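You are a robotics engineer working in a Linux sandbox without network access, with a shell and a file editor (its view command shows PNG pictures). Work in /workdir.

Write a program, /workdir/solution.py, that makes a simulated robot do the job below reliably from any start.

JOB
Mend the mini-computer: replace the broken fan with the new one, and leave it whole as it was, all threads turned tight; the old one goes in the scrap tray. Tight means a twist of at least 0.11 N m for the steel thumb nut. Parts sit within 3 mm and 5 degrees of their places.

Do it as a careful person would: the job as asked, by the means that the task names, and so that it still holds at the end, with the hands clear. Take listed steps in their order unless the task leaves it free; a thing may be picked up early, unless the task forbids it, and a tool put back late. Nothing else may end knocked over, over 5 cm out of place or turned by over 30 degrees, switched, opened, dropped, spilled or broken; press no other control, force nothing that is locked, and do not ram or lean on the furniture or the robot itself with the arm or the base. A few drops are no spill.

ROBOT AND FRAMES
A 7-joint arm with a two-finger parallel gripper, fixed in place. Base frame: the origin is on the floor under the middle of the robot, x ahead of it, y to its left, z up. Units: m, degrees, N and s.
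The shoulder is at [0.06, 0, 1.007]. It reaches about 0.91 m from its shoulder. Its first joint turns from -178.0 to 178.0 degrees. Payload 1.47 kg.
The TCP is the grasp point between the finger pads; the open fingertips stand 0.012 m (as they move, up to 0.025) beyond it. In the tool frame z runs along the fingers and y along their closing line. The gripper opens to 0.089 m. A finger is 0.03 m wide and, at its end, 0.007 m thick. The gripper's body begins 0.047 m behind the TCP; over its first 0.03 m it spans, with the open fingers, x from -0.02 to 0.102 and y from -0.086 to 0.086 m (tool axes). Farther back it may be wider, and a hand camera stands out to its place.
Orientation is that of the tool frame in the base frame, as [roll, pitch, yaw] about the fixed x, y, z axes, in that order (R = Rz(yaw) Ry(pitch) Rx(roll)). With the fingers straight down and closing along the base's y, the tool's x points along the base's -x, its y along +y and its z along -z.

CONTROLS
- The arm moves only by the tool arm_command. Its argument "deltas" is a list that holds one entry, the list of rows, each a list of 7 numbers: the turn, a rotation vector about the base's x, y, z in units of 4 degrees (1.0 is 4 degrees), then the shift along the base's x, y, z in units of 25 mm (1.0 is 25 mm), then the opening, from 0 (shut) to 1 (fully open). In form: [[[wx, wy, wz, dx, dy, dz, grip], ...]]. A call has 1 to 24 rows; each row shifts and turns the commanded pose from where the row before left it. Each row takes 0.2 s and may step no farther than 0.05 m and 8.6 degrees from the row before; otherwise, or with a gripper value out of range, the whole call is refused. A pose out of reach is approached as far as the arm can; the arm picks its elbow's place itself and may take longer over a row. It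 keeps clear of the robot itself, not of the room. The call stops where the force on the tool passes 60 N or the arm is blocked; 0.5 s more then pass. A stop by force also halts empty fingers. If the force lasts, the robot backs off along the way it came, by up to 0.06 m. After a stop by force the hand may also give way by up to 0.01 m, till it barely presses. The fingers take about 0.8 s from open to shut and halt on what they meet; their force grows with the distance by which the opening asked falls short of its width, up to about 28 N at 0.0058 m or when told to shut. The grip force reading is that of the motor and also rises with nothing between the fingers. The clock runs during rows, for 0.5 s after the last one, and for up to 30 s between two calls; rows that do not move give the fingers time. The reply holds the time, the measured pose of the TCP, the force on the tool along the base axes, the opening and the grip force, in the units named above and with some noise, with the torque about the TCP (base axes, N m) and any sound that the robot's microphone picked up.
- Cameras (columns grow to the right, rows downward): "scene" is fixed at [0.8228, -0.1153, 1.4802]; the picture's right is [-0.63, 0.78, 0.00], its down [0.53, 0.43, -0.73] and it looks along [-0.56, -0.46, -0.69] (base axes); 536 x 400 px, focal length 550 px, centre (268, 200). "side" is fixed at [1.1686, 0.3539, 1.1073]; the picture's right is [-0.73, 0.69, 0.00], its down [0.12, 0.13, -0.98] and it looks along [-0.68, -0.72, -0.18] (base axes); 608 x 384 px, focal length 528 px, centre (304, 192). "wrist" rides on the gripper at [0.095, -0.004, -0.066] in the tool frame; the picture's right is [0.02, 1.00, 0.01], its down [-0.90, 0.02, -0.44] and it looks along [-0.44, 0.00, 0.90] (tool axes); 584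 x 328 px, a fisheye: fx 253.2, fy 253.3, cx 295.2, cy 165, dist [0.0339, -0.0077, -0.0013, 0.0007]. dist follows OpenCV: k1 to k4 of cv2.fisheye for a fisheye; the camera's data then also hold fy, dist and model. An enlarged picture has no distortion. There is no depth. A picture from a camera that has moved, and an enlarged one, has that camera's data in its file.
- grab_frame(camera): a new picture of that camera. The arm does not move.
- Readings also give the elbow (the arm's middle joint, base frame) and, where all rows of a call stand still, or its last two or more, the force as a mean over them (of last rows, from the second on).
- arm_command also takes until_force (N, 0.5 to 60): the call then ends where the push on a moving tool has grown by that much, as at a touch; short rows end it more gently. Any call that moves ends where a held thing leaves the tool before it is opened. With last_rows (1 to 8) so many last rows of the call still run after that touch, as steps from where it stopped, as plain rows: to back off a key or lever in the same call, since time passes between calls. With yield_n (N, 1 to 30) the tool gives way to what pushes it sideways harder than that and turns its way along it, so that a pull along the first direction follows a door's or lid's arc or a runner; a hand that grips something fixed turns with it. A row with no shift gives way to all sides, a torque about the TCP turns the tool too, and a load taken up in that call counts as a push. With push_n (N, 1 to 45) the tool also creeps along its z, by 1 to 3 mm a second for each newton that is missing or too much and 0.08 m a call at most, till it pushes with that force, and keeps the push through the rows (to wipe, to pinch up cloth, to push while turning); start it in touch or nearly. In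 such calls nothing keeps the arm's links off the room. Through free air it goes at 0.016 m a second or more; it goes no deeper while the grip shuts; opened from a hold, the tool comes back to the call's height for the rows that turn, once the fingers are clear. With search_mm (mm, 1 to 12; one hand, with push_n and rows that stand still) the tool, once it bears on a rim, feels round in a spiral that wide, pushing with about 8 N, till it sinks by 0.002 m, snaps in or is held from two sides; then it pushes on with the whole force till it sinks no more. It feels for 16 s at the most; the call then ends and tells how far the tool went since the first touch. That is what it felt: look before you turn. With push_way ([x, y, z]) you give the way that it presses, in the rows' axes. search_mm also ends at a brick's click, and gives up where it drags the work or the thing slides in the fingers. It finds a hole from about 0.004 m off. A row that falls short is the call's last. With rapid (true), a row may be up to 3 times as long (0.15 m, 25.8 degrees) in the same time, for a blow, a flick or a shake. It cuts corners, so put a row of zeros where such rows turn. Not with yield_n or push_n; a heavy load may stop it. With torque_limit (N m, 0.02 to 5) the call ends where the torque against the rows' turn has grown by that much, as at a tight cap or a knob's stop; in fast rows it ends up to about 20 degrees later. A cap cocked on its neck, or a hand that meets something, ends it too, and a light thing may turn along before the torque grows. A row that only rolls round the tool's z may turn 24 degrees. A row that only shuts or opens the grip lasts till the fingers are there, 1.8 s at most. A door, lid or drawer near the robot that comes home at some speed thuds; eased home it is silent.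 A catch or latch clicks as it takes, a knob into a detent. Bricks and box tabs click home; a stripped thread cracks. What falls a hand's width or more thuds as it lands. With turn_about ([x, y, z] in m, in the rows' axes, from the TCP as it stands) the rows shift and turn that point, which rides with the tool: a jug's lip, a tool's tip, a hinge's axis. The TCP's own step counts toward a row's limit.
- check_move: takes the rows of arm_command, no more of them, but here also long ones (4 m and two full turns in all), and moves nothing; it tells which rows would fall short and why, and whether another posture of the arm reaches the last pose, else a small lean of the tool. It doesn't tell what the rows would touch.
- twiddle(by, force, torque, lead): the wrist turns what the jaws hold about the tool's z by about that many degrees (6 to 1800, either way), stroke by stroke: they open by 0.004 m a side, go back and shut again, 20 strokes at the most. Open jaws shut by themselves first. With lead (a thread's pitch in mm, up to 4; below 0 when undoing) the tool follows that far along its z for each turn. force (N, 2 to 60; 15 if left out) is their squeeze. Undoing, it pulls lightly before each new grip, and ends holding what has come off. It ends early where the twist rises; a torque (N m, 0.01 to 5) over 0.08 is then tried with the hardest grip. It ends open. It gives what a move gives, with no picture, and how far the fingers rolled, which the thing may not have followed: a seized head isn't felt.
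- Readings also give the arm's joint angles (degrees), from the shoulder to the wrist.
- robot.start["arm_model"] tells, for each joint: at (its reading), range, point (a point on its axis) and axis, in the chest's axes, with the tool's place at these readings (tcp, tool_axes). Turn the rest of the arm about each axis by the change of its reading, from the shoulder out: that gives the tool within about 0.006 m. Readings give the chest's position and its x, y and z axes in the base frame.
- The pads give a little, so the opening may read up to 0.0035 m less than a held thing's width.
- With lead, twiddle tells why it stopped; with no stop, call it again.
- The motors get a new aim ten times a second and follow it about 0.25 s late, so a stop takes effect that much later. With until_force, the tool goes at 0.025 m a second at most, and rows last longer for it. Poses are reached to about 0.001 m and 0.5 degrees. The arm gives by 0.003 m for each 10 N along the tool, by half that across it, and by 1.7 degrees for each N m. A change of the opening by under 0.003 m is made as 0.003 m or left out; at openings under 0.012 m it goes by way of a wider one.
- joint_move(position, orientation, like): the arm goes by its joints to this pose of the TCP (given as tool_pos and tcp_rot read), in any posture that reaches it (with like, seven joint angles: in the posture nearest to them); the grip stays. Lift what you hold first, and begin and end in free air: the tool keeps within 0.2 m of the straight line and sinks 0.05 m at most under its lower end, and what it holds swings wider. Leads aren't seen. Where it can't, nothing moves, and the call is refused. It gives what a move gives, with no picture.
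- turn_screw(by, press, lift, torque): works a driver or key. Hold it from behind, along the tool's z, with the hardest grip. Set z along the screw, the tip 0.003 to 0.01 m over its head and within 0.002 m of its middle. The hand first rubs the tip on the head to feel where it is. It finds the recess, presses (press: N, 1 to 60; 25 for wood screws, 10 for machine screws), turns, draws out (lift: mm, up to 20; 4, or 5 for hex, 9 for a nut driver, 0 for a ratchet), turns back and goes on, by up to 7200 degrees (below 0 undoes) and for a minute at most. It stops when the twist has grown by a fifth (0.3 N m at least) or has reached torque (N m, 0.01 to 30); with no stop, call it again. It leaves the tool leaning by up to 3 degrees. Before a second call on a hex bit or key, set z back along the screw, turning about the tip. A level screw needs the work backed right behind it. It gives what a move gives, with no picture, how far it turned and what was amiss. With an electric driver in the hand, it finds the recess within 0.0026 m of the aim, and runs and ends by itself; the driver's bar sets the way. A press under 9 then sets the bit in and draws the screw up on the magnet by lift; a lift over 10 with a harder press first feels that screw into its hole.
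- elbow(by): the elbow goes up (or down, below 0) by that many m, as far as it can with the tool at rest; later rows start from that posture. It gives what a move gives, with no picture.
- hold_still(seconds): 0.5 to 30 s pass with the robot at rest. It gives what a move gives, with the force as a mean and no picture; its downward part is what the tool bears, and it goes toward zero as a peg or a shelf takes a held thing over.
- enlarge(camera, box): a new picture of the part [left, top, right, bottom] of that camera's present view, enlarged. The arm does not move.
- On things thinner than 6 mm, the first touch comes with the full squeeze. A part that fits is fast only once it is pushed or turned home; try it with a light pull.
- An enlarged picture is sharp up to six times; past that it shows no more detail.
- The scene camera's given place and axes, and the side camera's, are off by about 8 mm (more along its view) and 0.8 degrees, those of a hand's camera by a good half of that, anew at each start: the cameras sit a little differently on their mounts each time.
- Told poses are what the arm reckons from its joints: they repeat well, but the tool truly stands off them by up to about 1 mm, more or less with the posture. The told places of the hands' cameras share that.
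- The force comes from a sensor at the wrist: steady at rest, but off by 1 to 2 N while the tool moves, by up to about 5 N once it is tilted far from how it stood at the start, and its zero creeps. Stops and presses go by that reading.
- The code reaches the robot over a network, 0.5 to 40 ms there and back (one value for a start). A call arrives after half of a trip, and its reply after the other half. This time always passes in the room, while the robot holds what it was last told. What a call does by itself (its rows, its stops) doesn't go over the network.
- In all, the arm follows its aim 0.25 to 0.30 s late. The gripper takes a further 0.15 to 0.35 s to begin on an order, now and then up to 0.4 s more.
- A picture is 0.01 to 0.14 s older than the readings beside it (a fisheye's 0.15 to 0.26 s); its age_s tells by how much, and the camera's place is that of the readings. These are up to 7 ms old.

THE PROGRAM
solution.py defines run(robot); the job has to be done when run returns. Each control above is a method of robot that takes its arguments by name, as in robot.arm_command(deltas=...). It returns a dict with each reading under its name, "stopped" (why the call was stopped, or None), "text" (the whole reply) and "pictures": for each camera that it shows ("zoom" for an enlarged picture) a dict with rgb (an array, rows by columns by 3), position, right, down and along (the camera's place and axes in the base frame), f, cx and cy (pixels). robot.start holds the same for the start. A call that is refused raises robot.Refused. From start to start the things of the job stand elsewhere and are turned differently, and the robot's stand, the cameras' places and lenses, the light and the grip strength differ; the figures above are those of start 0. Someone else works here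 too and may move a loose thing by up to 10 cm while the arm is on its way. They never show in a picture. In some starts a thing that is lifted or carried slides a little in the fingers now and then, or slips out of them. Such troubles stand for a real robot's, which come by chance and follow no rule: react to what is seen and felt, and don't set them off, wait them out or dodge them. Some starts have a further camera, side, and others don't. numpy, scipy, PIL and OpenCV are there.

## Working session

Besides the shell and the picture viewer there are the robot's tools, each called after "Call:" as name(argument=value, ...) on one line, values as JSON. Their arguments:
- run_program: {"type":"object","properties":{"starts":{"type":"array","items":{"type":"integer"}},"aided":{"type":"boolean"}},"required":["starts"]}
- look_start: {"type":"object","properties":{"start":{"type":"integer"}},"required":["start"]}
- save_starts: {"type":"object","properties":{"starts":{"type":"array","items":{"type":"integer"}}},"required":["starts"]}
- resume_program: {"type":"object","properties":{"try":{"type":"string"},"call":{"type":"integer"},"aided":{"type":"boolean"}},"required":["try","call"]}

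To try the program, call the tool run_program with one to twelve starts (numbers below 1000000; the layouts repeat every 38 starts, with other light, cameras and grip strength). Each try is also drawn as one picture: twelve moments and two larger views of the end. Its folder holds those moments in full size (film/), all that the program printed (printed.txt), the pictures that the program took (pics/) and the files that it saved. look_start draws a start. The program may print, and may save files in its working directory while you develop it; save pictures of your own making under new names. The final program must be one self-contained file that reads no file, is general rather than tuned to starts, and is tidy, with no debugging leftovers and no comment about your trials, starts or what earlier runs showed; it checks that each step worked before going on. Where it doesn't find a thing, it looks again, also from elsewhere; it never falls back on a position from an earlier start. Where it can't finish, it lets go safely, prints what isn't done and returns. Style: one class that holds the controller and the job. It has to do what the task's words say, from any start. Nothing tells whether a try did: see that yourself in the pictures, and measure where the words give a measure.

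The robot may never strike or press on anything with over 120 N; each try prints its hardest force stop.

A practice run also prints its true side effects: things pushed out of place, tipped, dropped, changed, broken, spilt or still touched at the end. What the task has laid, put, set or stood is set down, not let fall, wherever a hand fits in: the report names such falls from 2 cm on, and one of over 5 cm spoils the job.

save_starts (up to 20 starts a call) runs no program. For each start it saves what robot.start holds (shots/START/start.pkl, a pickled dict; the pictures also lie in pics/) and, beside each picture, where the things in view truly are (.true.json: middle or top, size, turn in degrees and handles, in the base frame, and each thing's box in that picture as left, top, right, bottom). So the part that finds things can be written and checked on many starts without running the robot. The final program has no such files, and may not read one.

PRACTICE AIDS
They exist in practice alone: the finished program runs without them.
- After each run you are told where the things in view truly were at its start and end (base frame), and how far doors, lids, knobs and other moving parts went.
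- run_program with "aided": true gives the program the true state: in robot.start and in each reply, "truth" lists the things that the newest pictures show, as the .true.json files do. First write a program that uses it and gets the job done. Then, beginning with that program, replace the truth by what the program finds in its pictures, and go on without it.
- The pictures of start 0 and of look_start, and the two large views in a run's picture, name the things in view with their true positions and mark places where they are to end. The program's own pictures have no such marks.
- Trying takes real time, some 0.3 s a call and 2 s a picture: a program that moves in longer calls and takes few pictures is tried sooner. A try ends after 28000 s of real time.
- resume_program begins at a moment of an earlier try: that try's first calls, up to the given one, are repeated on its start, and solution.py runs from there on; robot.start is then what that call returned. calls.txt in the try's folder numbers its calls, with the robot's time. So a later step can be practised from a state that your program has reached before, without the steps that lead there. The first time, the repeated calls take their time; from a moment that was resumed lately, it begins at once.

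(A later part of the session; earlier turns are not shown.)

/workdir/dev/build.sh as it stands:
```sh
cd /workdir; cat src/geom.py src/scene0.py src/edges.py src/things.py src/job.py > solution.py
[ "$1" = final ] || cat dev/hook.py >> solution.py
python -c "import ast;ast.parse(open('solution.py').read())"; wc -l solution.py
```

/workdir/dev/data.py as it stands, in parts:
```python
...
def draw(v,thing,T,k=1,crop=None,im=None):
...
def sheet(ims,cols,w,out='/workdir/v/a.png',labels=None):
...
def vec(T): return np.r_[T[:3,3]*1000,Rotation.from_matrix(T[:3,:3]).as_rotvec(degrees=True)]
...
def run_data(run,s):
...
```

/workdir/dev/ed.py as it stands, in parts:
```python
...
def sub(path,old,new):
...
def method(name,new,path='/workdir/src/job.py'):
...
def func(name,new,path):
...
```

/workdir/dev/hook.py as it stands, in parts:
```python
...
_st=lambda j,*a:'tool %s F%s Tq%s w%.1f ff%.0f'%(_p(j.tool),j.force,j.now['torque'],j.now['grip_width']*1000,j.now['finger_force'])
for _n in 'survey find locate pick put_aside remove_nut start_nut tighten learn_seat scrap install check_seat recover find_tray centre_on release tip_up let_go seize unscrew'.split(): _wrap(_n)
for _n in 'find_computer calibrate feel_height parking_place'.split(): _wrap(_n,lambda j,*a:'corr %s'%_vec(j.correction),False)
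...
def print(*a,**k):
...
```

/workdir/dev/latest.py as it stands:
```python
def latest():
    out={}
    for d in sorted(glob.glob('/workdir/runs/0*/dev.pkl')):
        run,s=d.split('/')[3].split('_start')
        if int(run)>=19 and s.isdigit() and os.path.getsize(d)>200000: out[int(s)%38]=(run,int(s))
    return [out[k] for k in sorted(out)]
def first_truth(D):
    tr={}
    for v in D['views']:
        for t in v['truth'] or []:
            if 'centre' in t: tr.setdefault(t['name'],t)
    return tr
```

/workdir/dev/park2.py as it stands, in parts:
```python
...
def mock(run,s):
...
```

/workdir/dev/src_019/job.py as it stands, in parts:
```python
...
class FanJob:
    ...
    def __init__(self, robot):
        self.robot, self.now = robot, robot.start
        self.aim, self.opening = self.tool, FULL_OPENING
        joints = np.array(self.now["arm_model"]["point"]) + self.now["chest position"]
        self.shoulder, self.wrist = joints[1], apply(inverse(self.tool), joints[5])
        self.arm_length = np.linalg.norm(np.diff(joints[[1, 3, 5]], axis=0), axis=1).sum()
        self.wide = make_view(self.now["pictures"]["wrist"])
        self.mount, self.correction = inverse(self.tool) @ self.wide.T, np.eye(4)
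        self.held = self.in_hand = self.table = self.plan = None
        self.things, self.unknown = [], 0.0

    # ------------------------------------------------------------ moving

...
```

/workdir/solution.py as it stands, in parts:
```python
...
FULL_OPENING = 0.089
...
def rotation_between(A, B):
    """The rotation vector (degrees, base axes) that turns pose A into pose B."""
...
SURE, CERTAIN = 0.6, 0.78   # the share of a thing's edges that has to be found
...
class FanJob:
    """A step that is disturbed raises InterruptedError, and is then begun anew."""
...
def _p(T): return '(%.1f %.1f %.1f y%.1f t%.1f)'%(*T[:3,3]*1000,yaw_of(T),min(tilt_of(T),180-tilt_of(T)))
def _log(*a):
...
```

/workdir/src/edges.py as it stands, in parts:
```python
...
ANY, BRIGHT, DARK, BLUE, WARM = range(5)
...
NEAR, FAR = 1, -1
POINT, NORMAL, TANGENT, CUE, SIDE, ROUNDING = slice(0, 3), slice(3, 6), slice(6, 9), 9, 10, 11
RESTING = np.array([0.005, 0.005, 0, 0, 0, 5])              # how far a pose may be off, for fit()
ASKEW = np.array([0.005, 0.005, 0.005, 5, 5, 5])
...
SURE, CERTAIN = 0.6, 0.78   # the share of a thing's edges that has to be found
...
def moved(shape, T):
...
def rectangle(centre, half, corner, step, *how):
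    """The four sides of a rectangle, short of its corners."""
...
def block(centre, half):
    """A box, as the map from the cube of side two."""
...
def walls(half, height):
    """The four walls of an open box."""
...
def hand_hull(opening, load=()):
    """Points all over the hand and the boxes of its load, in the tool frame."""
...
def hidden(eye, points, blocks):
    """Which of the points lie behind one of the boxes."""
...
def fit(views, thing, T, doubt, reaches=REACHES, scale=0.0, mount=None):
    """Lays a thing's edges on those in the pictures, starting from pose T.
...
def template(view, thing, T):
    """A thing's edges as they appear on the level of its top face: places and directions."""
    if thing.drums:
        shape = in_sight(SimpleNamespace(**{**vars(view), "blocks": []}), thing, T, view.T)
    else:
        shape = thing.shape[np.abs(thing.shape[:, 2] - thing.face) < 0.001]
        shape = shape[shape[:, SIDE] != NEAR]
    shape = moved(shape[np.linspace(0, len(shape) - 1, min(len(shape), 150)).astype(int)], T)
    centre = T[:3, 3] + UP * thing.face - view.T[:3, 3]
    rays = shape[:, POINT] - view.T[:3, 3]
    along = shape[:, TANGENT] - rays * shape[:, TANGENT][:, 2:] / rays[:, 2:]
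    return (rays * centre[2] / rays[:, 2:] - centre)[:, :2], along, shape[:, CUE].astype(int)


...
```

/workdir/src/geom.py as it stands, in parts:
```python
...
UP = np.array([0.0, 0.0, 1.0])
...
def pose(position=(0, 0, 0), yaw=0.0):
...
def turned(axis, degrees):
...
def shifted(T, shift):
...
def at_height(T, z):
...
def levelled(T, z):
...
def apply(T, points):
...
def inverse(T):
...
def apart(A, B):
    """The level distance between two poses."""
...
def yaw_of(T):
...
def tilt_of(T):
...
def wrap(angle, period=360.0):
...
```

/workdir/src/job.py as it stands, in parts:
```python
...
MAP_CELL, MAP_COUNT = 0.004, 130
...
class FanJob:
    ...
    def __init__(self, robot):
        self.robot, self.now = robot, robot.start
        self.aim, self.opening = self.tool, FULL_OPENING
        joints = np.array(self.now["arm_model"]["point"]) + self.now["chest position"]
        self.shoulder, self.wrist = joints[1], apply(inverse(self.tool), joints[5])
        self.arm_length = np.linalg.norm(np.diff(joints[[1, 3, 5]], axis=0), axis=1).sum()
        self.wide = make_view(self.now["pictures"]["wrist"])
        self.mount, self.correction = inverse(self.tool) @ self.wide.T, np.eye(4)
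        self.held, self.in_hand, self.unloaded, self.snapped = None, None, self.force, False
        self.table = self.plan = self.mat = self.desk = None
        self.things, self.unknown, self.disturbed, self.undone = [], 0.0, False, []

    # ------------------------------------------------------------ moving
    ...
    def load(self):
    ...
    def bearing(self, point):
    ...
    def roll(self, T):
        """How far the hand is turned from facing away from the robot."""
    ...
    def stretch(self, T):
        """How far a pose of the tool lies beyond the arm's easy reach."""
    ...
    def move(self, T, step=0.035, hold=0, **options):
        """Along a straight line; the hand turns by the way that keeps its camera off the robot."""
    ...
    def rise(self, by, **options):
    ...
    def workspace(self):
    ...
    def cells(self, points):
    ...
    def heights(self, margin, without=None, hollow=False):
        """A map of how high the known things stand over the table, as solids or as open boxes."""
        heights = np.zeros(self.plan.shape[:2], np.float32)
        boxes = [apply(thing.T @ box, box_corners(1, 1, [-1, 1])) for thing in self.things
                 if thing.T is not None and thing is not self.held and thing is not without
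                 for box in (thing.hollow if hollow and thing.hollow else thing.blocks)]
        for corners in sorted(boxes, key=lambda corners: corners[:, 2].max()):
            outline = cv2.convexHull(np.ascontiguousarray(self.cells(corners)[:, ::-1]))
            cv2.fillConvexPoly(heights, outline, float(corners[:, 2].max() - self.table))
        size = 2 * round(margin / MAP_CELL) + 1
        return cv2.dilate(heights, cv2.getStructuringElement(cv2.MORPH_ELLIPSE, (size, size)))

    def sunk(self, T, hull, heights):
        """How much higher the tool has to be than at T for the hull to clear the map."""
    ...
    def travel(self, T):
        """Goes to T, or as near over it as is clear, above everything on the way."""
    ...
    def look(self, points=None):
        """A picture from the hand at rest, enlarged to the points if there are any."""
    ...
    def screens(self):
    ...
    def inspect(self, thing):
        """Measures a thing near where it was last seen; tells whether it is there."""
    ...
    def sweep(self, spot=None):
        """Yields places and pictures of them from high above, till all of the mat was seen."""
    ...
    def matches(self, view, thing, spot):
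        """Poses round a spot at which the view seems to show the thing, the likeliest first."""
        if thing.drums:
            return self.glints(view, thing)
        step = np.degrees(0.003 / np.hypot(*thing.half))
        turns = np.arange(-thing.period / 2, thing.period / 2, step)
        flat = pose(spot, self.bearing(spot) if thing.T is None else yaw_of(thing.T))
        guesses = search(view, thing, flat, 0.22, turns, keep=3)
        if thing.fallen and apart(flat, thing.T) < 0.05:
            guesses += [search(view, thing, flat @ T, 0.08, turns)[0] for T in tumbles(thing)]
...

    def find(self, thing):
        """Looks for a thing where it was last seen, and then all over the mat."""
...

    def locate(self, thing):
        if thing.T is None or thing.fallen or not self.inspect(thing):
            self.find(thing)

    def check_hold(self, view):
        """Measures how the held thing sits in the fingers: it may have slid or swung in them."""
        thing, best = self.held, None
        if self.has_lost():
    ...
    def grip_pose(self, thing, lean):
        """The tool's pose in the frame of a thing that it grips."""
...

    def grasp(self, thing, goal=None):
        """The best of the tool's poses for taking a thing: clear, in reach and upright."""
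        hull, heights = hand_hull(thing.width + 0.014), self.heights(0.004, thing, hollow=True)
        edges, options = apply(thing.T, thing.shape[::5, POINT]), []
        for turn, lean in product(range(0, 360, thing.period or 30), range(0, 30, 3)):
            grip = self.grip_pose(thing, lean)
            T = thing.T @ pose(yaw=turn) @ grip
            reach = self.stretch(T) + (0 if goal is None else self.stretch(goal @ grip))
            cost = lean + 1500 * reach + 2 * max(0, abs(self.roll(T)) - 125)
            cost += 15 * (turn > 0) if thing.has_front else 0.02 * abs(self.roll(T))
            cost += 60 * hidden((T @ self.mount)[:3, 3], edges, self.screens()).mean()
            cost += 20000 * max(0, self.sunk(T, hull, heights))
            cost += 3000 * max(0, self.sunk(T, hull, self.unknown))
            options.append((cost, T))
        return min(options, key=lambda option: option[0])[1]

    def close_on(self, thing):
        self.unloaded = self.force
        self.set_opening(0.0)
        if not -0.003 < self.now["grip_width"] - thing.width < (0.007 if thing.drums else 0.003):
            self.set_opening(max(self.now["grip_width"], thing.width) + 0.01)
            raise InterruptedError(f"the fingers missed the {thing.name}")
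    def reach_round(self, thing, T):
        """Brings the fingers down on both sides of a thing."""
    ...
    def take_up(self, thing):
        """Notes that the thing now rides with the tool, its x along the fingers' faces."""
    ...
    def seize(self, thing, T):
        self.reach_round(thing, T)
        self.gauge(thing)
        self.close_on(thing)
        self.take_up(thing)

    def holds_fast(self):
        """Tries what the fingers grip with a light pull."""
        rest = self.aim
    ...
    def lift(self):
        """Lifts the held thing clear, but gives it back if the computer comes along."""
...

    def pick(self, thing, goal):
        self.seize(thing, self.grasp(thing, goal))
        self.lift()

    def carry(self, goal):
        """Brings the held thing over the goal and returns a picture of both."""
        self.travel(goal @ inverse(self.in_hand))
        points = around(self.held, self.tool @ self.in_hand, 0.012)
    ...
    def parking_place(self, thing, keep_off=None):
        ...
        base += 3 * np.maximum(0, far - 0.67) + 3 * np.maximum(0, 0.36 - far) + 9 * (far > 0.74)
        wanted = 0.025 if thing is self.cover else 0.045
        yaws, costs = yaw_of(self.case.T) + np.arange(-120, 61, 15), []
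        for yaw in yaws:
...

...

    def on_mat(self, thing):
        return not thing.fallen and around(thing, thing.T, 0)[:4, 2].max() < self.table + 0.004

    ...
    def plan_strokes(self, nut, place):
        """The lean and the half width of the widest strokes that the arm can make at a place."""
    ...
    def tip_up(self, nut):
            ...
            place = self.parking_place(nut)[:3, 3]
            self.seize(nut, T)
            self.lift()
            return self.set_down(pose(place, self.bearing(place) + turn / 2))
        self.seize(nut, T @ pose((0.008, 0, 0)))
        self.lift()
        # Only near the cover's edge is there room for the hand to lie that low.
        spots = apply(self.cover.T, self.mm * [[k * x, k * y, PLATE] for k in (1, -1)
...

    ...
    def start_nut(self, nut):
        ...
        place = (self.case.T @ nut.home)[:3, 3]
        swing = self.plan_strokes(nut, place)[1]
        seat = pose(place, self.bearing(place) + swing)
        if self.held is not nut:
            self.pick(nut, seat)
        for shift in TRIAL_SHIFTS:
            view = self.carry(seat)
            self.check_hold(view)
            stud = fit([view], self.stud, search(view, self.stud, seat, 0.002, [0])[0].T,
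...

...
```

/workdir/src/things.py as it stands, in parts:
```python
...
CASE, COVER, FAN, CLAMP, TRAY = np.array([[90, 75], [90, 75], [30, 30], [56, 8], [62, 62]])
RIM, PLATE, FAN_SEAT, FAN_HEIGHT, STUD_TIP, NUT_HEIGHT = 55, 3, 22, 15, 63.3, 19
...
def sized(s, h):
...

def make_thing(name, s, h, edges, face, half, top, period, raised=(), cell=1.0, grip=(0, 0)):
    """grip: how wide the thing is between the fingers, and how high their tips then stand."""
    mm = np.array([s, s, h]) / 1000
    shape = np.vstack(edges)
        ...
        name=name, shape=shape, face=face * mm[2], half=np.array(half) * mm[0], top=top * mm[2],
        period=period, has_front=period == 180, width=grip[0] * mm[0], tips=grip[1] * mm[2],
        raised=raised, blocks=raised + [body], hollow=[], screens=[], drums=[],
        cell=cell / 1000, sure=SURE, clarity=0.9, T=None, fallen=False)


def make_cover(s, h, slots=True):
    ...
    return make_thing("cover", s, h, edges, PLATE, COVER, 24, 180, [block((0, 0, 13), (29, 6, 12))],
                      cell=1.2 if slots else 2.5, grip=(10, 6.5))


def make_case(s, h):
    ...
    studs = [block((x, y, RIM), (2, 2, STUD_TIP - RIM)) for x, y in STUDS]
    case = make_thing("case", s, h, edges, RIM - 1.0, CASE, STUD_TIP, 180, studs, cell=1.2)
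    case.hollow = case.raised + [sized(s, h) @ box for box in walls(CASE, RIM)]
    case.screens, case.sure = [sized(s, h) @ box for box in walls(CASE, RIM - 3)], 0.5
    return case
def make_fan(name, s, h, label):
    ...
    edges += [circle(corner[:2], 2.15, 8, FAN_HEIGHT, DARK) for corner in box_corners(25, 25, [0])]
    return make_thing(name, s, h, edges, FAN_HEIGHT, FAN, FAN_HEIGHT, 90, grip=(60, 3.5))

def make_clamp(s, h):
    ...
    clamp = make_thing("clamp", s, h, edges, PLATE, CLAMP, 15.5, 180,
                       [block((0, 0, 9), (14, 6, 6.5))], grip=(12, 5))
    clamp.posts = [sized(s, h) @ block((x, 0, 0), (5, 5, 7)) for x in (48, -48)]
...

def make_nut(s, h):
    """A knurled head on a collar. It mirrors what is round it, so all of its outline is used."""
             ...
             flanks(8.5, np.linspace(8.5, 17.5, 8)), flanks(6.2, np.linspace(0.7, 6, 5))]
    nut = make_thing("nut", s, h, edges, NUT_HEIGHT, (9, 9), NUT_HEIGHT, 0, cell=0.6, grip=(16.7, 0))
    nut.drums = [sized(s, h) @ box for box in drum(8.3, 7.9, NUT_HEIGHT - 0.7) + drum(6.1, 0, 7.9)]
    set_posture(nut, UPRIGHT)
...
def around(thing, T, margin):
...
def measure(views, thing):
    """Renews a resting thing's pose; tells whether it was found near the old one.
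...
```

```bash
cd /workdir && grep -E "fit (broken|new) fan \[[0-9]+\]" runs/035_start39/log.txt | awk '{print $1,$3,$5}' | uniq -f1 | tr '\n' ';'; python - <<'EOF'
exec(open('/workdir/dev/data.py').read())
D=run_data('035',39); ims=[]
for name,by in (('broken fan','learn_seat'),('broken fan','gauge'),('new fan','gauge'),('new fan','measure')):
    f=[f for f in D['fits'] if f['name']==name and f['by']==by][-1]; v=D['view'](f['views'][0][0]); ims.append(np.ascontiguousarray(v.rgb[:,:,::-1])); print([t for t in v.truth if t['name']==name])
sheet(ims,2,520)
EOF
```

```text
85.2 new [56];90.6 new [60];621.4 broken [429];628.8 broken [435];644.1 broken [449];659.0 broken [458];686.9 broken [476];699.4 new [488];713.1 new [501];725.0 new [508];748.0 new [525];[{'name': 'broken fan', 'centre': [0.504, -0.472, 0.78], 'size': [0.062, 0.062, 0.017], 'yaw': 178.0, 'tilt': 0, 'foot_top_z': [0.771, 0.788]}]
[{'name': 'broken fan', 'centre': [0.504, -0.472, 0.78], 'size': [0.062, 0.062, 0.017], 'yaw': 178.0, 'tilt': 0, 'foot_top_z': [0.771, 0.788]}]
[{'name': 'new fan', 'centre': [0.226, -0.413, 0.755], 'size': [0.062, 0.062, 0.017], 'yaw': -122.0, 'tilt': 0, 'foot_top_z': [0.747, 0.763]}]
[{'name': 'new fan', 'centre': [0.504, -0.472, 0.78], 'size': [0.062, 0.062, 0.017], 'yaw': -92.0, 'tilt': 0, 'foot_top_z': [0.771, 0.788]}]
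```

View /workdir/v/a.png

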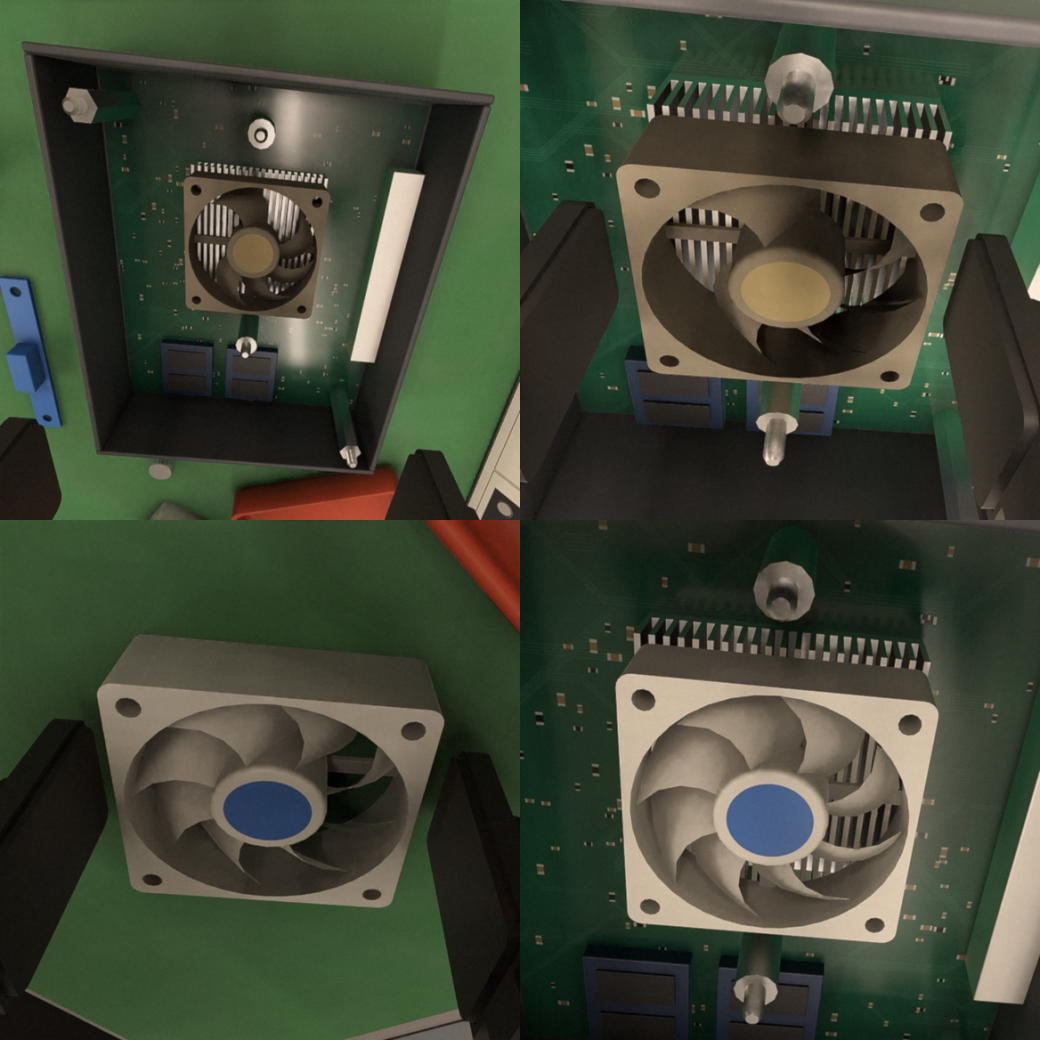

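```bash
cd /workdir && cat > dev/allq.py <<'EOF'
import glob,pickle,numpy as np,collections,sys
N={'cover':'vented cover','case':'mini computer','clamp':'blue fan clamp','nut':'steel thumb nut'}
rows=collections.defaultdict(list)
for d in sorted(glob.glob('/workdir/runs/0*/dev.pkl')):
    if int(d.split('/')[3][:3])<int(sys.argv[1]): continue
    D=pickle.load(open(d,'rb')); V={v['n']:v for v in D['views']}; best={}
    for f in D['fits']:
        if f['by'] in('measure','measure_nut'): best.setdefault((f['name'],tuple(v[0] for v in f['views'])),[]).append(f)
    for (name,ns),fs in best.items():
        f=max(fs,key=lambda f:f['q']); n=ns[0]
        tr=[t for t in V[n]['truth'] or [] if t['name']==N.get(name,name) and 'centre' in t]
        e=min([np.linalg.norm(np.array(t['centre'][:2])-f['T'][:2,3]) for t in tr] or [1])
        kind='stereo' if len(ns)>1 else 'open' if V[n]['w']>0.085 else 'close'
        if kind=='open' and name not in('case','scrap tray'): continue
        rows[name,kind,e<0.008].append(('%.2f'%f['q'],d.split('/')[3].replace('_start',':')+':%d'%n))
for k in sorted(rows):
    r=sorted(rows[k]); print(*k,len(r),' '.join('%s@%s'%x for x in (r[:4] if k[2] else r[::-1][:4])))
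EOF
python dev/allq.py 29
```

```text
broken fan stereo True 70 0.93@035:39:435 0.96@029:3:402 0.96@030:19:414 0.96@030:22:403
clamp stereo False 11 0.90@031:26:530 0.85@031:26:503 0.83@031:26:479 0.62@031:26:455
clamp stereo True 72 0.71@032:29:358 0.72@031:27:397 0.72@032:32:429 0.72@035:48:346
cover stereo False 16 0.82@031:27:332 0.25@030:25:540 0.25@030:25:424 0.25@030:25:369
cover stereo True 278 0.21@030:25:355 0.59@035:40:588 0.82@032:34:215 0.85@033:34:1542
new fan stereo False 2 0.11@035:45:61 0.04@033:25:59
new fan stereo True 117 0.79@030:20:493 0.93@035:54:58 0.94@035:54:541 0.95@032:29:60
nut close False 7 0.61@032:34:1643 0.56@032:34:868 0.52@032:34:1350 0.52@032:34:1173
nut close True 69 0.67@032:34:678 0.67@035:40:664 0.82@032:30:612 0.86@033:25:637
nut stereo False 75 0.53@033:34:907 0.51@033:34:1152 0.50@033:34:1357 0.50@033:34:1212
nut stereo True 64 0.82@033:25:85 0.82@035:39:73 0.83@035:55:822 0.85@035:74:89
```

```bash
cd /workdir && cat > /tmp/e.py <<'EOF'
exec(open('/workdir/dev/ed.py').read())
method('grasp','''
    def grasp(self, thing, goal=None):
        """The best of the tool's poses for taking a thing: clear, in reach and upright."""
        hull, heights = hand_hull(thing.width + 0.014), self.heights(0.004, thing, hollow=True)
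        edges, options = apply(thing.T, thing.shape[::5, POINT]), []
        for turn, lean, off in product(range(0, 360, thing.period or 30), range(0, 30, 3),
                                       {0, thing.leeway, -thing.leeway}):
            grip = pose((off, 0, 0)) @ self.grip_pose(thing, lean)
            T = thing.T @ pose(yaw=turn) @ grip
            reach = max(self.stretch(T), 0 if goal is None else self.stretch(goal @ grip))
            cost = lean + 2000 * abs(off) + 1500 * reach + 1e5 * max(0, reach - 0.018)
            cost += 2 * max(0, abs(self.roll(T)) - 125) + 1000 * (abs(self.roll(T)) > 165)
            cost += 15 * (turn > 0) if thing.has_front else 0.02 * abs(self.roll(T))
            cost += 60 * hidden((T @ self.mount)[:3, 3], edges, self.screens()).mean()
            cost += 20000 * max(0, self.sunk(T, hull, heights))
            cost += 3000 * max(0, self.sunk(T, hull, self.unknown))
            cost += 100 * sum(apart(T, old) < 0.008 and abs(wrap(yaw_of(T) - yaw_of(old))) < 20
                              for old in self.failed_grasps)
            options.append((cost, T))
        return min(options, key=lambda option: option[0])[1]
''')
method('pick','''
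    def pick(self, thing, goal):
        T = self.grasp(thing, goal)
        self.failed_grasps.append(T)
        self.seize(thing, T)
        self.failed_grasps.clear()
''')
sub(J,'''        self.close_on(thing)
        self.take_up(thing)

''','''        self.close_on(thing)
        self.take_up(thing)
        self.lift()

''')
sub(J,'''            self.seize(nut, T)
            self.lift()
''','''            self.seize(nut, T)
''')
sub(J,'''        self.seize(nut, T @ pose((0.008, 0, 0)))
        self.lift()
''','''        self.seize(nut, T @ pose((0.008, 0, 0)))
''')
sub(J,'''        self.things, self.unknown, self.disturbed, self.undone = [], 0.0, False, []
''','''        self.things, self.unknown = [], 0.0
        self.failed_grasps, self.disturbed, self.undone = [], False, []
''')
method('carry','''
    def carry(self, goal, above=0.0):
        """Brings the held thing over the goal and returns a picture of both."""
        self.travel(shifted(goal, UP * above) @ inverse(self.in_hand))
        points = around(self.held, self.tool @ self.in_hand, 0.012)
        return self.look(np.vstack([points, around(self.held, goal, 0.012)]))
''')
sub(J,'''        swing = self.plan_strokes(nut, place)[1]
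        seat = pose(place, self.bearing(place) + swing)
''','''        lean, swing = self.plan_strokes(nut, place)
        seat = pose(place, self.bearing(place) + swing)
''')
sub(J,"view = self.carry(seat)\n","view = self.carry(seat, 0.016 + 0.001 * lean)\n")
sub(TH,'''        period=period, has_front=period == 180, width=grip[0] * mm[0], tips=grip[1] * mm[2],
''','''        period=period, repeats=period, has_front=period == 180,
        width=grip[0] * mm[0], tips=grip[1] * mm[2], leeway=grip[2] * mm[0],
''')
sub(TH,'''def make_thing(name, s, h, edges, face, half, top, period, raised=(), cell=1.0, grip=(0, 0)):
    """grip: how wide the thing is between the fingers, and how high their tips then stand."""
''','''def make_thing(name, s, h, edges, face, half, top, period, raised=(), cell=1.0, grip=(0, 0, 0),
               sure=SURE):
    """A thing with a main face at one height and raised boxes on it, up to its top.

    period is the turn after which it can be gripped alike. grip tells how wide it is between the
    fingers, how high their tips then stand, and how far they may be off its middle.
    """
''')
sub(TH,"sure=SURE, clarity","sure=sure, clarity")
sub(TH,"grip=(10, 6.5))","grip=(10, 6.5, 0), sure=0.7)")
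sub(TH,"grip=(60, 3.5))","grip=(60, 3.5, 13))")
sub(TH,"grip=(12, 5))","grip=(12, 5, 0))")
sub(TH,'''(9, 9), NUT_HEIGHT, 0, cell=0.6, grip=(16.7, 0))''','''(9, 9), NUT_HEIGHT, 0, cell=0.6,
                     grip=(16.7, 0, 0))''')
sub(TH,'''studs, cell=1.2)''','''studs, cell=1.2, sure=0.5)''')
sub(TH,'''RIM - 1.0, CASE''','''RIM - 1, CASE''')
sub(TH,"case.screens, case.sure = [sized(s, h) @ box for box in walls(CASE, RIM - 3)], 0.5","case.screens = [sized(s, h) @ box for box in walls(CASE, RIM - 3)]")
sub(TH,'''def make_nut(s, h):''','''def make_toppled_clamp(s, h):
    """The clamp as it lies on its side, along y, with its base towards x."""
    edges = [rectangle((x, 0), half, 0.4, step, z, BLUE, side, 0.6) for x, half, step, z, side in (
        (4.8, (0.9, 55.4), 3, 15.4, FAR), (7.2, (0.9, 55.4), 3, 0.8, NEAR),
        (-2.6, (5.6, 13.4), 1.2, 12, FAR), (-0.6, (5.7, 13.4), 1.2, 0.6, NEAR))]
    clamp = make_thing("toppled clamp", s, h, edges, 14, (9, 56), 16, 180,
                       [block((6, 0, 8), (0.2, 55, 7)), block((0, 0, 6), (6, 13, 5.5))],
                       grip=(40, 11, 0), sure=0.7)
    x, y = np.abs(clamp.shape[:, :2] * 1000 / s - (6, 0)).T
    clamp.shape, clamp.repeats = clamp.shape[(x > 3.5) | (y > 16)], 360
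    return clamp


def make_nut(s, h):''')
sub(ED,"thing.face) < 0.001]","thing.face) < 0.0025]")
method('locate','''
    def locate(self, thing):
        if thing is self.clamp and thing.fallen:
            self.right_clamp()
        if thing.T is None or thing.fallen or not self.inspect(thing):
            self.find(thing)
''')
sub(J,'''    def on_mat(self, thing):''','''    def right_clamp(self):
        """If the clamp has fallen on its side, the fingers' edges tip it back on its base."""
        toppled = make_toppled_clamp(*self.mm[1:] * 1000)
        for _ in range(4):
            spot, view = next(self.sweep(self.clamp.T[:3, 3]))
            toppled.T = next(iter(self.matches(view, toppled, spot)), None)
            if toppled.T is None or not self.inspect(toppled) or tilt_of(toppled.T) > 20:
                return
            self.clamp.T = toppled.T @ pose(yaw=90)
            T, way = self.grasp(toppled), toppled.T[:3, 0]
            self.reach_round(toppled, shifted(T, -0.017 * way))
            self.move(shifted(T, 0.012 * way), step=0.002, until_force=8)
            self.rise(0.03, step=0.006)
        raise InterruptedError("the clamp stays on its side")

    def on_mat(self, thing):''')
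sub(J,"np.arange(-thing.period / 2, thing.period / 2, step)","np.arange(-thing.repeats / 2, thing.repeats / 2, step)")
sub(HK,"'clamp':'blue fan clamp',","'clamp':'blue fan clamp','toppled clamp':'blue fan clamp',")
sub(HK,"tip_up let_go","tip_up right_clamp let_go")
EOF
python /tmp/e.py; sh dev/build.sh; grep -h -E "DROP clamp [0-9]" runs/031_start2[67]/log.txt; for s in 26 27; do awk '/DROP clamp/{c=1} c' runs/031_start$s/log.txt | grep -E "fit clamp" | awk '{k=$4 $5; sub(/q.*/,"",k); if(k!=l){print; l=k}}' | head -7 | sed -E 's/ +/ /g; s/\) d \[[^]]*\]/)/'; done
```

```text
1795 solution.py
 611.8   DROP clamp 5 7 (413.7 -463.1 832.8 y-12.4 t0.2)
 650.2   DROP clamp 5 9 (293.1 -480.2 856.5 y-3.4 t0.0)
 623.5 fit clamp [400] q0.42 n37 (290.6 -587.8 732.0 y-101.0 t0.7) 
 643.3 fit clamp [403] q0.14 n20 (422.8 -422.2 785.8 y-7.0 t88.8) 
 645.8 fit clamp [403, 406] q0.40 n125 (423.5 -425.9 788.2 y-7.6 t85.0) 
 648.3 fit clamp [409] q0.62 n90 (450.3 -427.3 771.2 y-6.7 t82.0) 
 650.9 fit clamp [412] q0.75 n110 (398.3 -420.7 757.6 y-6.6 t82.0) 
 653.4 fit clamp [412, 415] q0.28 n81 (396.2 -419.4 742.5 y-6.3 t79.5) 
 656.6 fit clamp [418] q0.14 n18 (425.6 -518.2 765.3 y-14.4 t21.8) 
 662.0 fit clamp [425] q0.45 n68 (259.5 -419.7 789.2 y20.6 t23.5) TRUE d[ -2.5 1.7 -33.2] dyaw 0.4 tilt 99
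 682.7 fit clamp [428] q0.41 n61 (253.5 -412.3 780.9 y18.9 t84.3) TRUE d[ 3.5 -5.7 -24.9] dyaw 2.1 tilt 99
 685.3 fit clamp [428, 431] q0.61 n201 (253.9 -410.2 767.0 y20.9 t67.9) TRUE d[ 3.1 -7.8 -11. ] dyaw 0.1 tilt 99
```

```bash
cd /workdir && python - <<'EOF'
__name__='x'
exec(open('/workdir/dev/park2.py').read())
ims=[]
for s,n,p in ((26,400,(0.414,-0.463)),(27,425,(0.293,-0.48))):
    j=mock('031',s); D=run_data('031',s); v=D['view'](n); t=make_toppled_clamp(*j.mm[1:]*1000); spot=np.array([*p,j.table])
    ms=j.matches(v,t,spot); print([(vec(T)[[0,1,5]],fit([v],t,T,RESTING).quality,fit([v],t,T@pose((0.0096,0,0),180),RESTING).quality) for T in ms],[(x['centre'],x['yaw'],x['tilt']) for x in v.truth if 'clamp' in x['name']])
    ims.append(draw(v,t,ms[0],k=4,crop=1.3) if ms else np.ascontiguousarray(v.rgb[:,:,::-1]))
    if s==27:
        t.T=ms[0]; vs=[D['view'](k) for k in (428,431)]; print(measure(vs,t),vec(t.T),fit(vs,t,t.T,ASKEW).quality); ims+=[draw(x,t,t.T,k=1,crop=1.3) for x in vs]
sheet(ims,4,330)
EOF
```

```text
[(array([ 523.  , -420.58,  -85.71]), np.float64(0.6212121212121212), np.float64(0.3333333333333333)), (array([ 428.77, -528.16, -101.22]), np.float64(0.6060606060606061), np.float64(0.1956521739130435)), (array([ 287.91, -610.32,  170.67]), np.float64(0.48484848484848486), np.float64(0.358695652173913))] []
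[(array([ 255.91, -417.22,  110.96]), np.float64(0.6764705882352942), np.float64(0.3404255319148936))] [([0.257, -0.418, 0.765], -159.0, 99)]
True [ 256.68 -417.64  757.37   -1.      0.54  110.86] 0.8164556962025317
```

View /workdir/v/a.png

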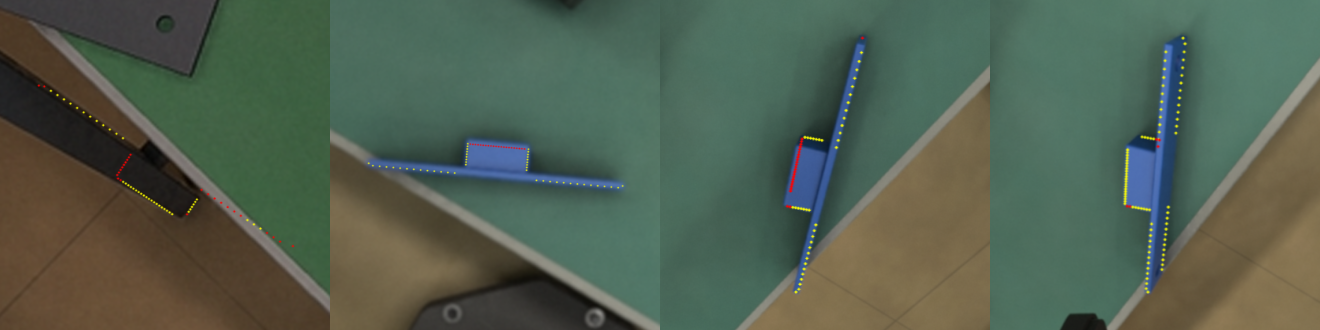

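```bash
cd /workdir && cat > /tmp/e.py <<'EOF'
exec(open('/workdir/dev/ed.py').read())
func('make_toppled_clamp','''
def make_toppled_clamp(s, h):
    """The clamp as it lies on its side: along y, its base towards x, leaning on its handle."""
    shape = np.vstack([rectangle((x, 0), half, 0.4, step, 8 - side * rise, BLUE, side, 0.6)
                       for x, half, step, rise in ((1.5, (0.9, 55.4), 3, 7.4),
                                                   (-6.2, (5.7, 13.4), 1.2, 5.4))
                       for side in (NEAR, FAR)])
    shape = shape[(np.abs(shape[:, 0]) > 1) | (np.abs(shape[:, 1]) > 16)]
    lean = pose((6, 0, 0)) @ turned((0, -1, 0), 9)
    boxes = [lean @ block((1.5, 0, 8), (0.7, 55, 7)), lean @ block((-6, 0, 8), (5, 13, 5))]
    clamp = make_thing("toppled clamp", s, h, [moved(shape, lean)], 13.5, (9, 56), 16, 180, boxes,
                       grip=(40, 11, 0), sure=0.7)
    clamp.repeats, clamp.home = 360, pose()
    return clamp
''',TH)
method('find','''
    def pick_out(self, thing, spot, view):
        """Inspects the likeliest matches in a view; tells whether one of them was the thing."""
        last, tried = thing.T, []
        twins = [other.T for other in self.things
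                 if other.width == thing.width and other is not thing and other.T is not None]
        for T in self.matches(view, thing, spot):
            if len(tried) < 3 and self.workspace[tuple(self.cells(T[:3, 3]))] and \\
                    all(apart(T, other) > 0.015 for other in twins + tried):
                thing.T = T
                if self.inspect(thing):
                    return True
                thing.T = last
                tried.append(T)
        return False

    def find(self, thing):
        """Looks for a thing where it was last seen, and then all over the mat."""
        last = None if thing.T is None else at_height(thing.T, self.table)[:3, 3]
        if not any(self.pick_out(thing, spot, view) for spot, view in self.sweep(last)):
            raise InterruptedError(f"the {thing.name} is not to be seen")
        thing.fallen = False
''')
sub(J,'''            toppled.T = next(iter(self.matches(view, toppled, spot)), None)
            if toppled.T is None or not self.inspect(toppled) or tilt_of(toppled.T) > 20:
                return
            self.clamp.T = toppled.T @ pose(yaw=90)
''','''            if not self.pick_out(toppled, spot, view) or tilt_of(toppled.T) > 20:
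                return
            self.clamp.T = levelled(toppled.T @ pose(yaw=90), self.table)
''')
sub(J,'''                 if thing.T is not None and thing is not self.held and thing is not without
''','''                 if not (thing.T is None or thing.fallen or thing is self.held or thing is without)
''')
sub(J,'''        wanted = 0.025 if thing is self.cover else 0.045
''','''        wanted, inland = (0.025, 0.0) if thing is self.cover else (0.045, 0.12)
        edge_gap = ndimage.distance_transform_edt(self.desk)[tuple(self.cells(spots).T)] * MAP_CELL
        base += 2 * np.maximum(0, inland - edge_gap)
''')
EOF
python /tmp/e.py; sh dev/build.sh; python - <<'EOF'
__name__='x'
exec(open('/workdir/dev/park2.py').read())
j=mock('031',27); D=run_data('031',27); v=D['view'](425); t=make_toppled_clamp(*j.mm[1:]*1000); spot=np.array([0.293,-0.48,j.table])
ms=j.matches(v,t,spot); print([(vec(T)[[0,1,5]],fit([v],t,T,RESTING).quality) for T in ms])
t.T=ms[0]; vs=[D['view'](k) for k in (428,431)]; print(measure(vs,t),vec(t.T),fit(vs,t,t.T,ASKEW).quality)
EOF
python dev/park2.py >/tmp/o.txt; grep -o "there[^;]*" /tmp/o.txt
```

```text
1802 solution.py
[(array([ 256.17, -417.84,  110.9 ]), np.float64(1.0))]
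True [ 256.36 -417.91  757.54   -0.1     0.12  110.85] 0.9855769230769231
```

View /workdir/v/a.png

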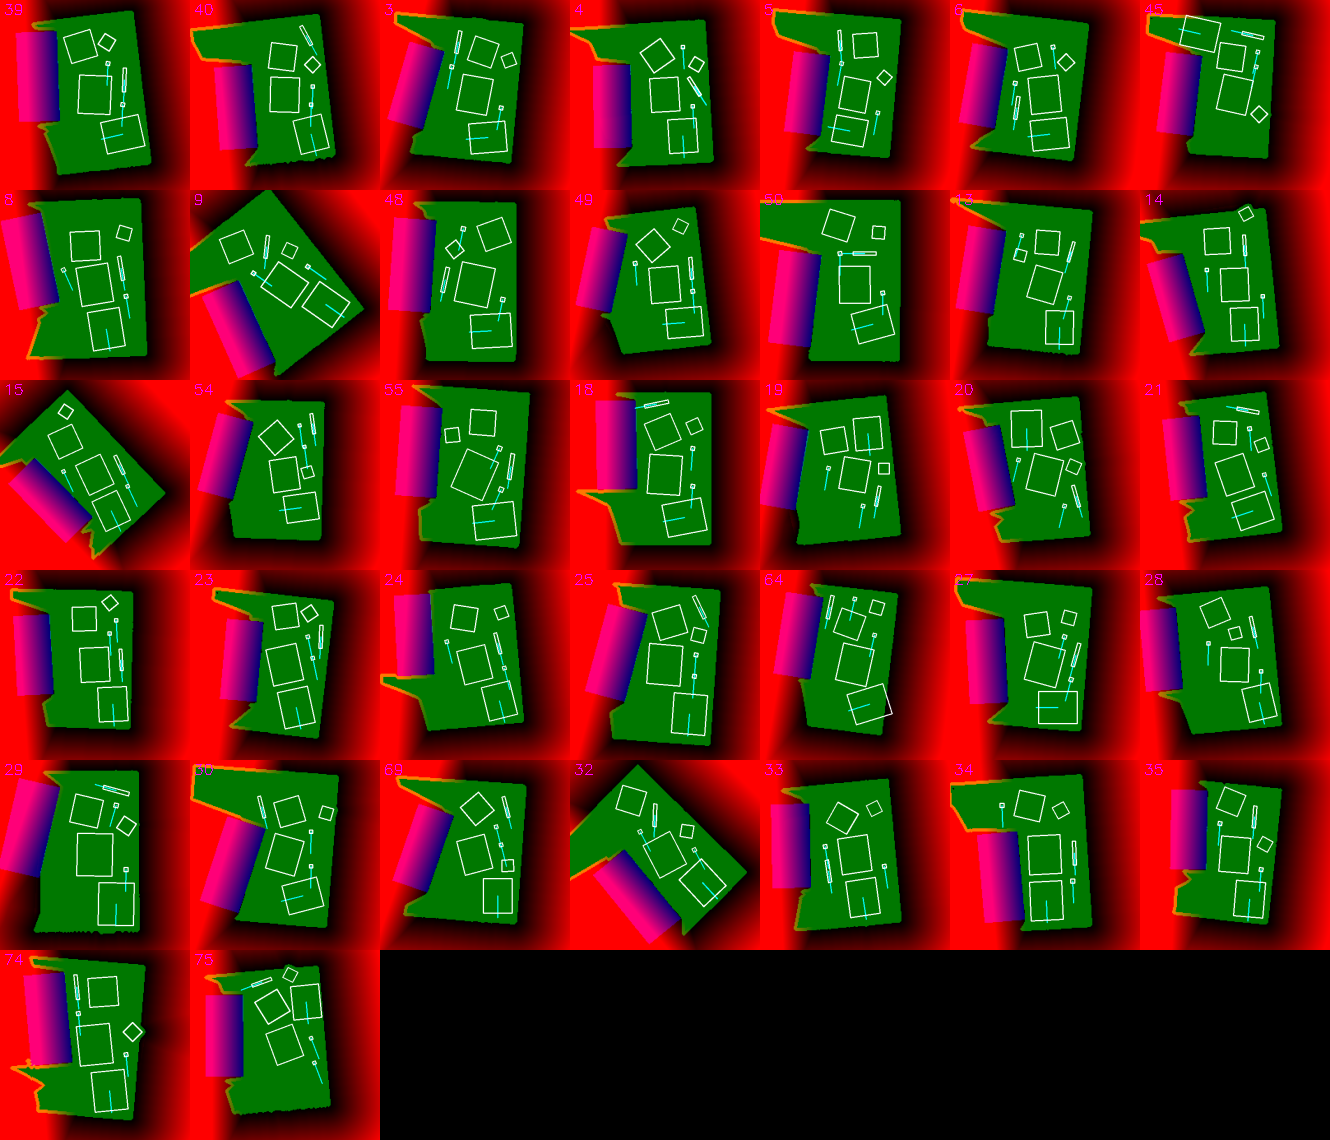

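```bash
cd /workdir && cat > /tmp/e.py <<'EOF'
exec(open('/workdir/dev/ed.py').read())
sub(J,'''                 if not (thing.T is None or thing.fallen or thing is self.held or thing is without)
''','''                 if thing.T is not None and thing is not self.held and thing is not without
''')
sub(TH,"grip=(40, 11, 0), sure=0.7)","grip=(40, 11, 0), sure=CERTAIN)")
EOF
python /tmp/e.py; cat > dev/drop.py <<'EOF'

# ======== DROP TEST HOOK ========
_follow=FanJob.follow
TRIES=6+REPEAT
def _follow2(self,poses,**o):
    th=self.held
    if th and not o and len(poses)>3 and apart(poses[-1],self.aim)>0.05:
        rng=_D.setdefault('rng',np.random.default_rng(int(self.table*1e7)+SEED)); done=_D.setdefault('dropped',[])
        key=(id(th),_D.get('step'))
        if th.name in DROP and done.count(key)<REPEAT:
            done.append(key)
            if rng.random()<CHANCE:
                k=int(rng.integers(1,len(poses)-1)); w=self.now['grip_width']+0.005
                part=(poses[:k+2]+[poses[k+1]]*2)[:24]
                rows=[[*(rotation_between(a,b)/4),*((b-a)[:3,3]/0.025),w/FULL_OPENING*(i>=k-1)] for i,(a,b) in enumerate(zip([self.aim]+part,part))]
                self.now=self.robot.arm_command(deltas=[np.round(rows,7).tolist()]); self.aim=self.tool if self.now['stopped'] else part[-1]
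                self.opening=0.0; _follow(self,[self.aim]*3)
                _log('DROP',th.name,k,len(poses),_p(self.tool))
                raise InterruptedError('DROP '+th.name)
    return _follow(self,poses,**o)
FanJob.follow=_follow2
_attempt=FanJob.attempt
def _attempt2(self,step,*a):
    _D['step']=step.__name__
    if step.__name__=='fasten' and 'nut' not in DROP: return True
    return _attempt(self,step,*a)
FanJob.attempt=_attempt2
EOF
cat > dev/build_drop.sh <<'EOF'
# build_drop.sh "names" chance seed repeat   (skips the nuts' refit unless nuts are dropped)
cd /workdir; sh dev/build.sh; echo "DROP='$1'.split(','); CHANCE=$2; SEED=$3; REPEAT=${4:-1}" >> solution.py; cat dev/drop.py >> solution.py
EOF
sh dev/build_drop.sh clamp 1 0 3
```

```text
1802 solution.py
```

Call:
run_program(starts=[45,76], aided=true)

```text
start 45: the program ran to its end; ended at 1102 s after 743 calls; force stops 0; side effects: none; picture: runs/036_start45/film.png
truly, at the start (base frame, m): new fan middle [0.545, -0.432, 0.68], turned -45.0 degrees; vented cover middle [0.451, -0.55, 0.737], turned 167.0 degrees; steel thumb nut middle [0.533, -0.511, 0.738], turned 167.0 degrees; steel thumb nut middle [0.368, -0.59, 0.738], turned 167.0 degrees; scrap top [0.267, -0.567, 0.676], turned 172.0 degrees; mini computer middle [0.451, -0.55, 0.703], turned 167.0 degrees; scrap tray middle [0.267, -0.567, 0.684], turned 172.0 degrees
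truly, at the end (base frame, m): new fan middle [0.545, -0.432, 0.68], turned -45.0 degrees; vented cover middle [0.163, -0.719, 0.684], turned 77.0 degrees; steel thumb nut middle [0.323, -0.446, 0.681], turned 94.0 degrees; steel thumb nut middle [0.252, -0.439, 0.681], turned 109.0 degrees; broken fan middle [0.47, -0.553, 0.701], turned 168.0 degrees; scrap top [0.272, -0.572, 0.676], turned 173.0 degrees; mini computer middle [0.449, -0.548, 0.703], turned 168.0 degrees; scrap tray middle [0.272, -0.572, 0.684], turned 173.0 degrees; leaflet middle [0.445, -0.821, 0.796], turned 173.0 degrees
Disturbed: DROP clamp
Disturbed: something is in the way to the toppled clamp
Disturbed: something is in the way to the toppled clamp
Disturbed: something is in the way to the toppled clamp
Disturbed: something is in the way to the toppled clamp
Disturbed: something is in the way to the toppled clamp
Disturbed: something is in the way to the toppled clamp
Disturbed: the clamp stays on its side
Disturbed: the clamp is not to be seen
Not done: taking out the clamp, and all that comes after it.
t 1101.9 calls 743

start 76: the program ran to its end; ended at 827 s after 580 calls; force stops 0; side effects: none; picture: runs/036_start76/film.png
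truly, at the start (base frame, m): new fan middle [0.436, -0.435, 0.732], turned 69.0 degrees; vented cover middle [0.358, -0.54, 0.79], turned 162.0 degrees; steel thumb nut middle [0.438, -0.51, 0.791], turned -126.0 degrees; steel thumb nut middle [0.279, -0.57, 0.79], turned 162.0 degrees; scrap top [0.145, -0.576, 0.728], turned 162.0 degrees; mini computer middle [0.358, -0.54, 0.755], turned 162.0 degrees; scrap tray middle [0.145, -0.576, 0.736], turned 162.0 degrees; white plug middle [-0.016, -0.491, 0.73], turned -38.0 degrees; black plug middle [-0.076, -0.388, 0.731], turned -91.0 degrees; leaflet middle [0.425, -0.78, 0.849], turned 176.0 degrees
truly, at the end (base frame, m): new fan middle [0.436, -0.435, 0.732], turned 69.0 degrees; vented cover middle [0.566, -0.468, 0.736], turned 87.0 degrees; blue fan clamp middle [0.26, -0.419, 0.733], turned -57.0 degrees; steel thumb nut middle [0.231, -0.469, 0.734], turned -125.0 degrees; steel thumb nut middle [0.159, -0.452, 0.734], turned -112.0 degrees; broken fan middle [0.377, -0.546, 0.753], turned 162.0 degrees; scrap top [0.145, -0.576, 0.728], turned 162.0 degrees; mini computer middle [0.358, -0.54, 0.755], turned 162.0 degrees; scrap tray middle [0.145, -0.576, 0.736], turned 162.0 degrees; white plug middle [-0.016, -0.491, 0.73], turned -38.0 degrees; black plug middle [-0.076, -0.388, 0.731], turned -91.0 degrees; leaflet middle [0.425, -0.78, 0.849], turned 176.0 degrees
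Disturbed: DROP clamp
Disturbed: the fingers missed the clamp
Disturbed: the fingers missed the clamp
Disturbed: the fingers missed the clamp
Disturbed: the fingers missed the clamp
Disturbed: the fingers missed the clamp
Disturbed: the fingers missed the clamp
Disturbed: the fingers missed the clamp
Disturbed: the fingers missed the clamp
Not done: taking out the clamp, and all that comes after it.
t 826.9 calls 580
```

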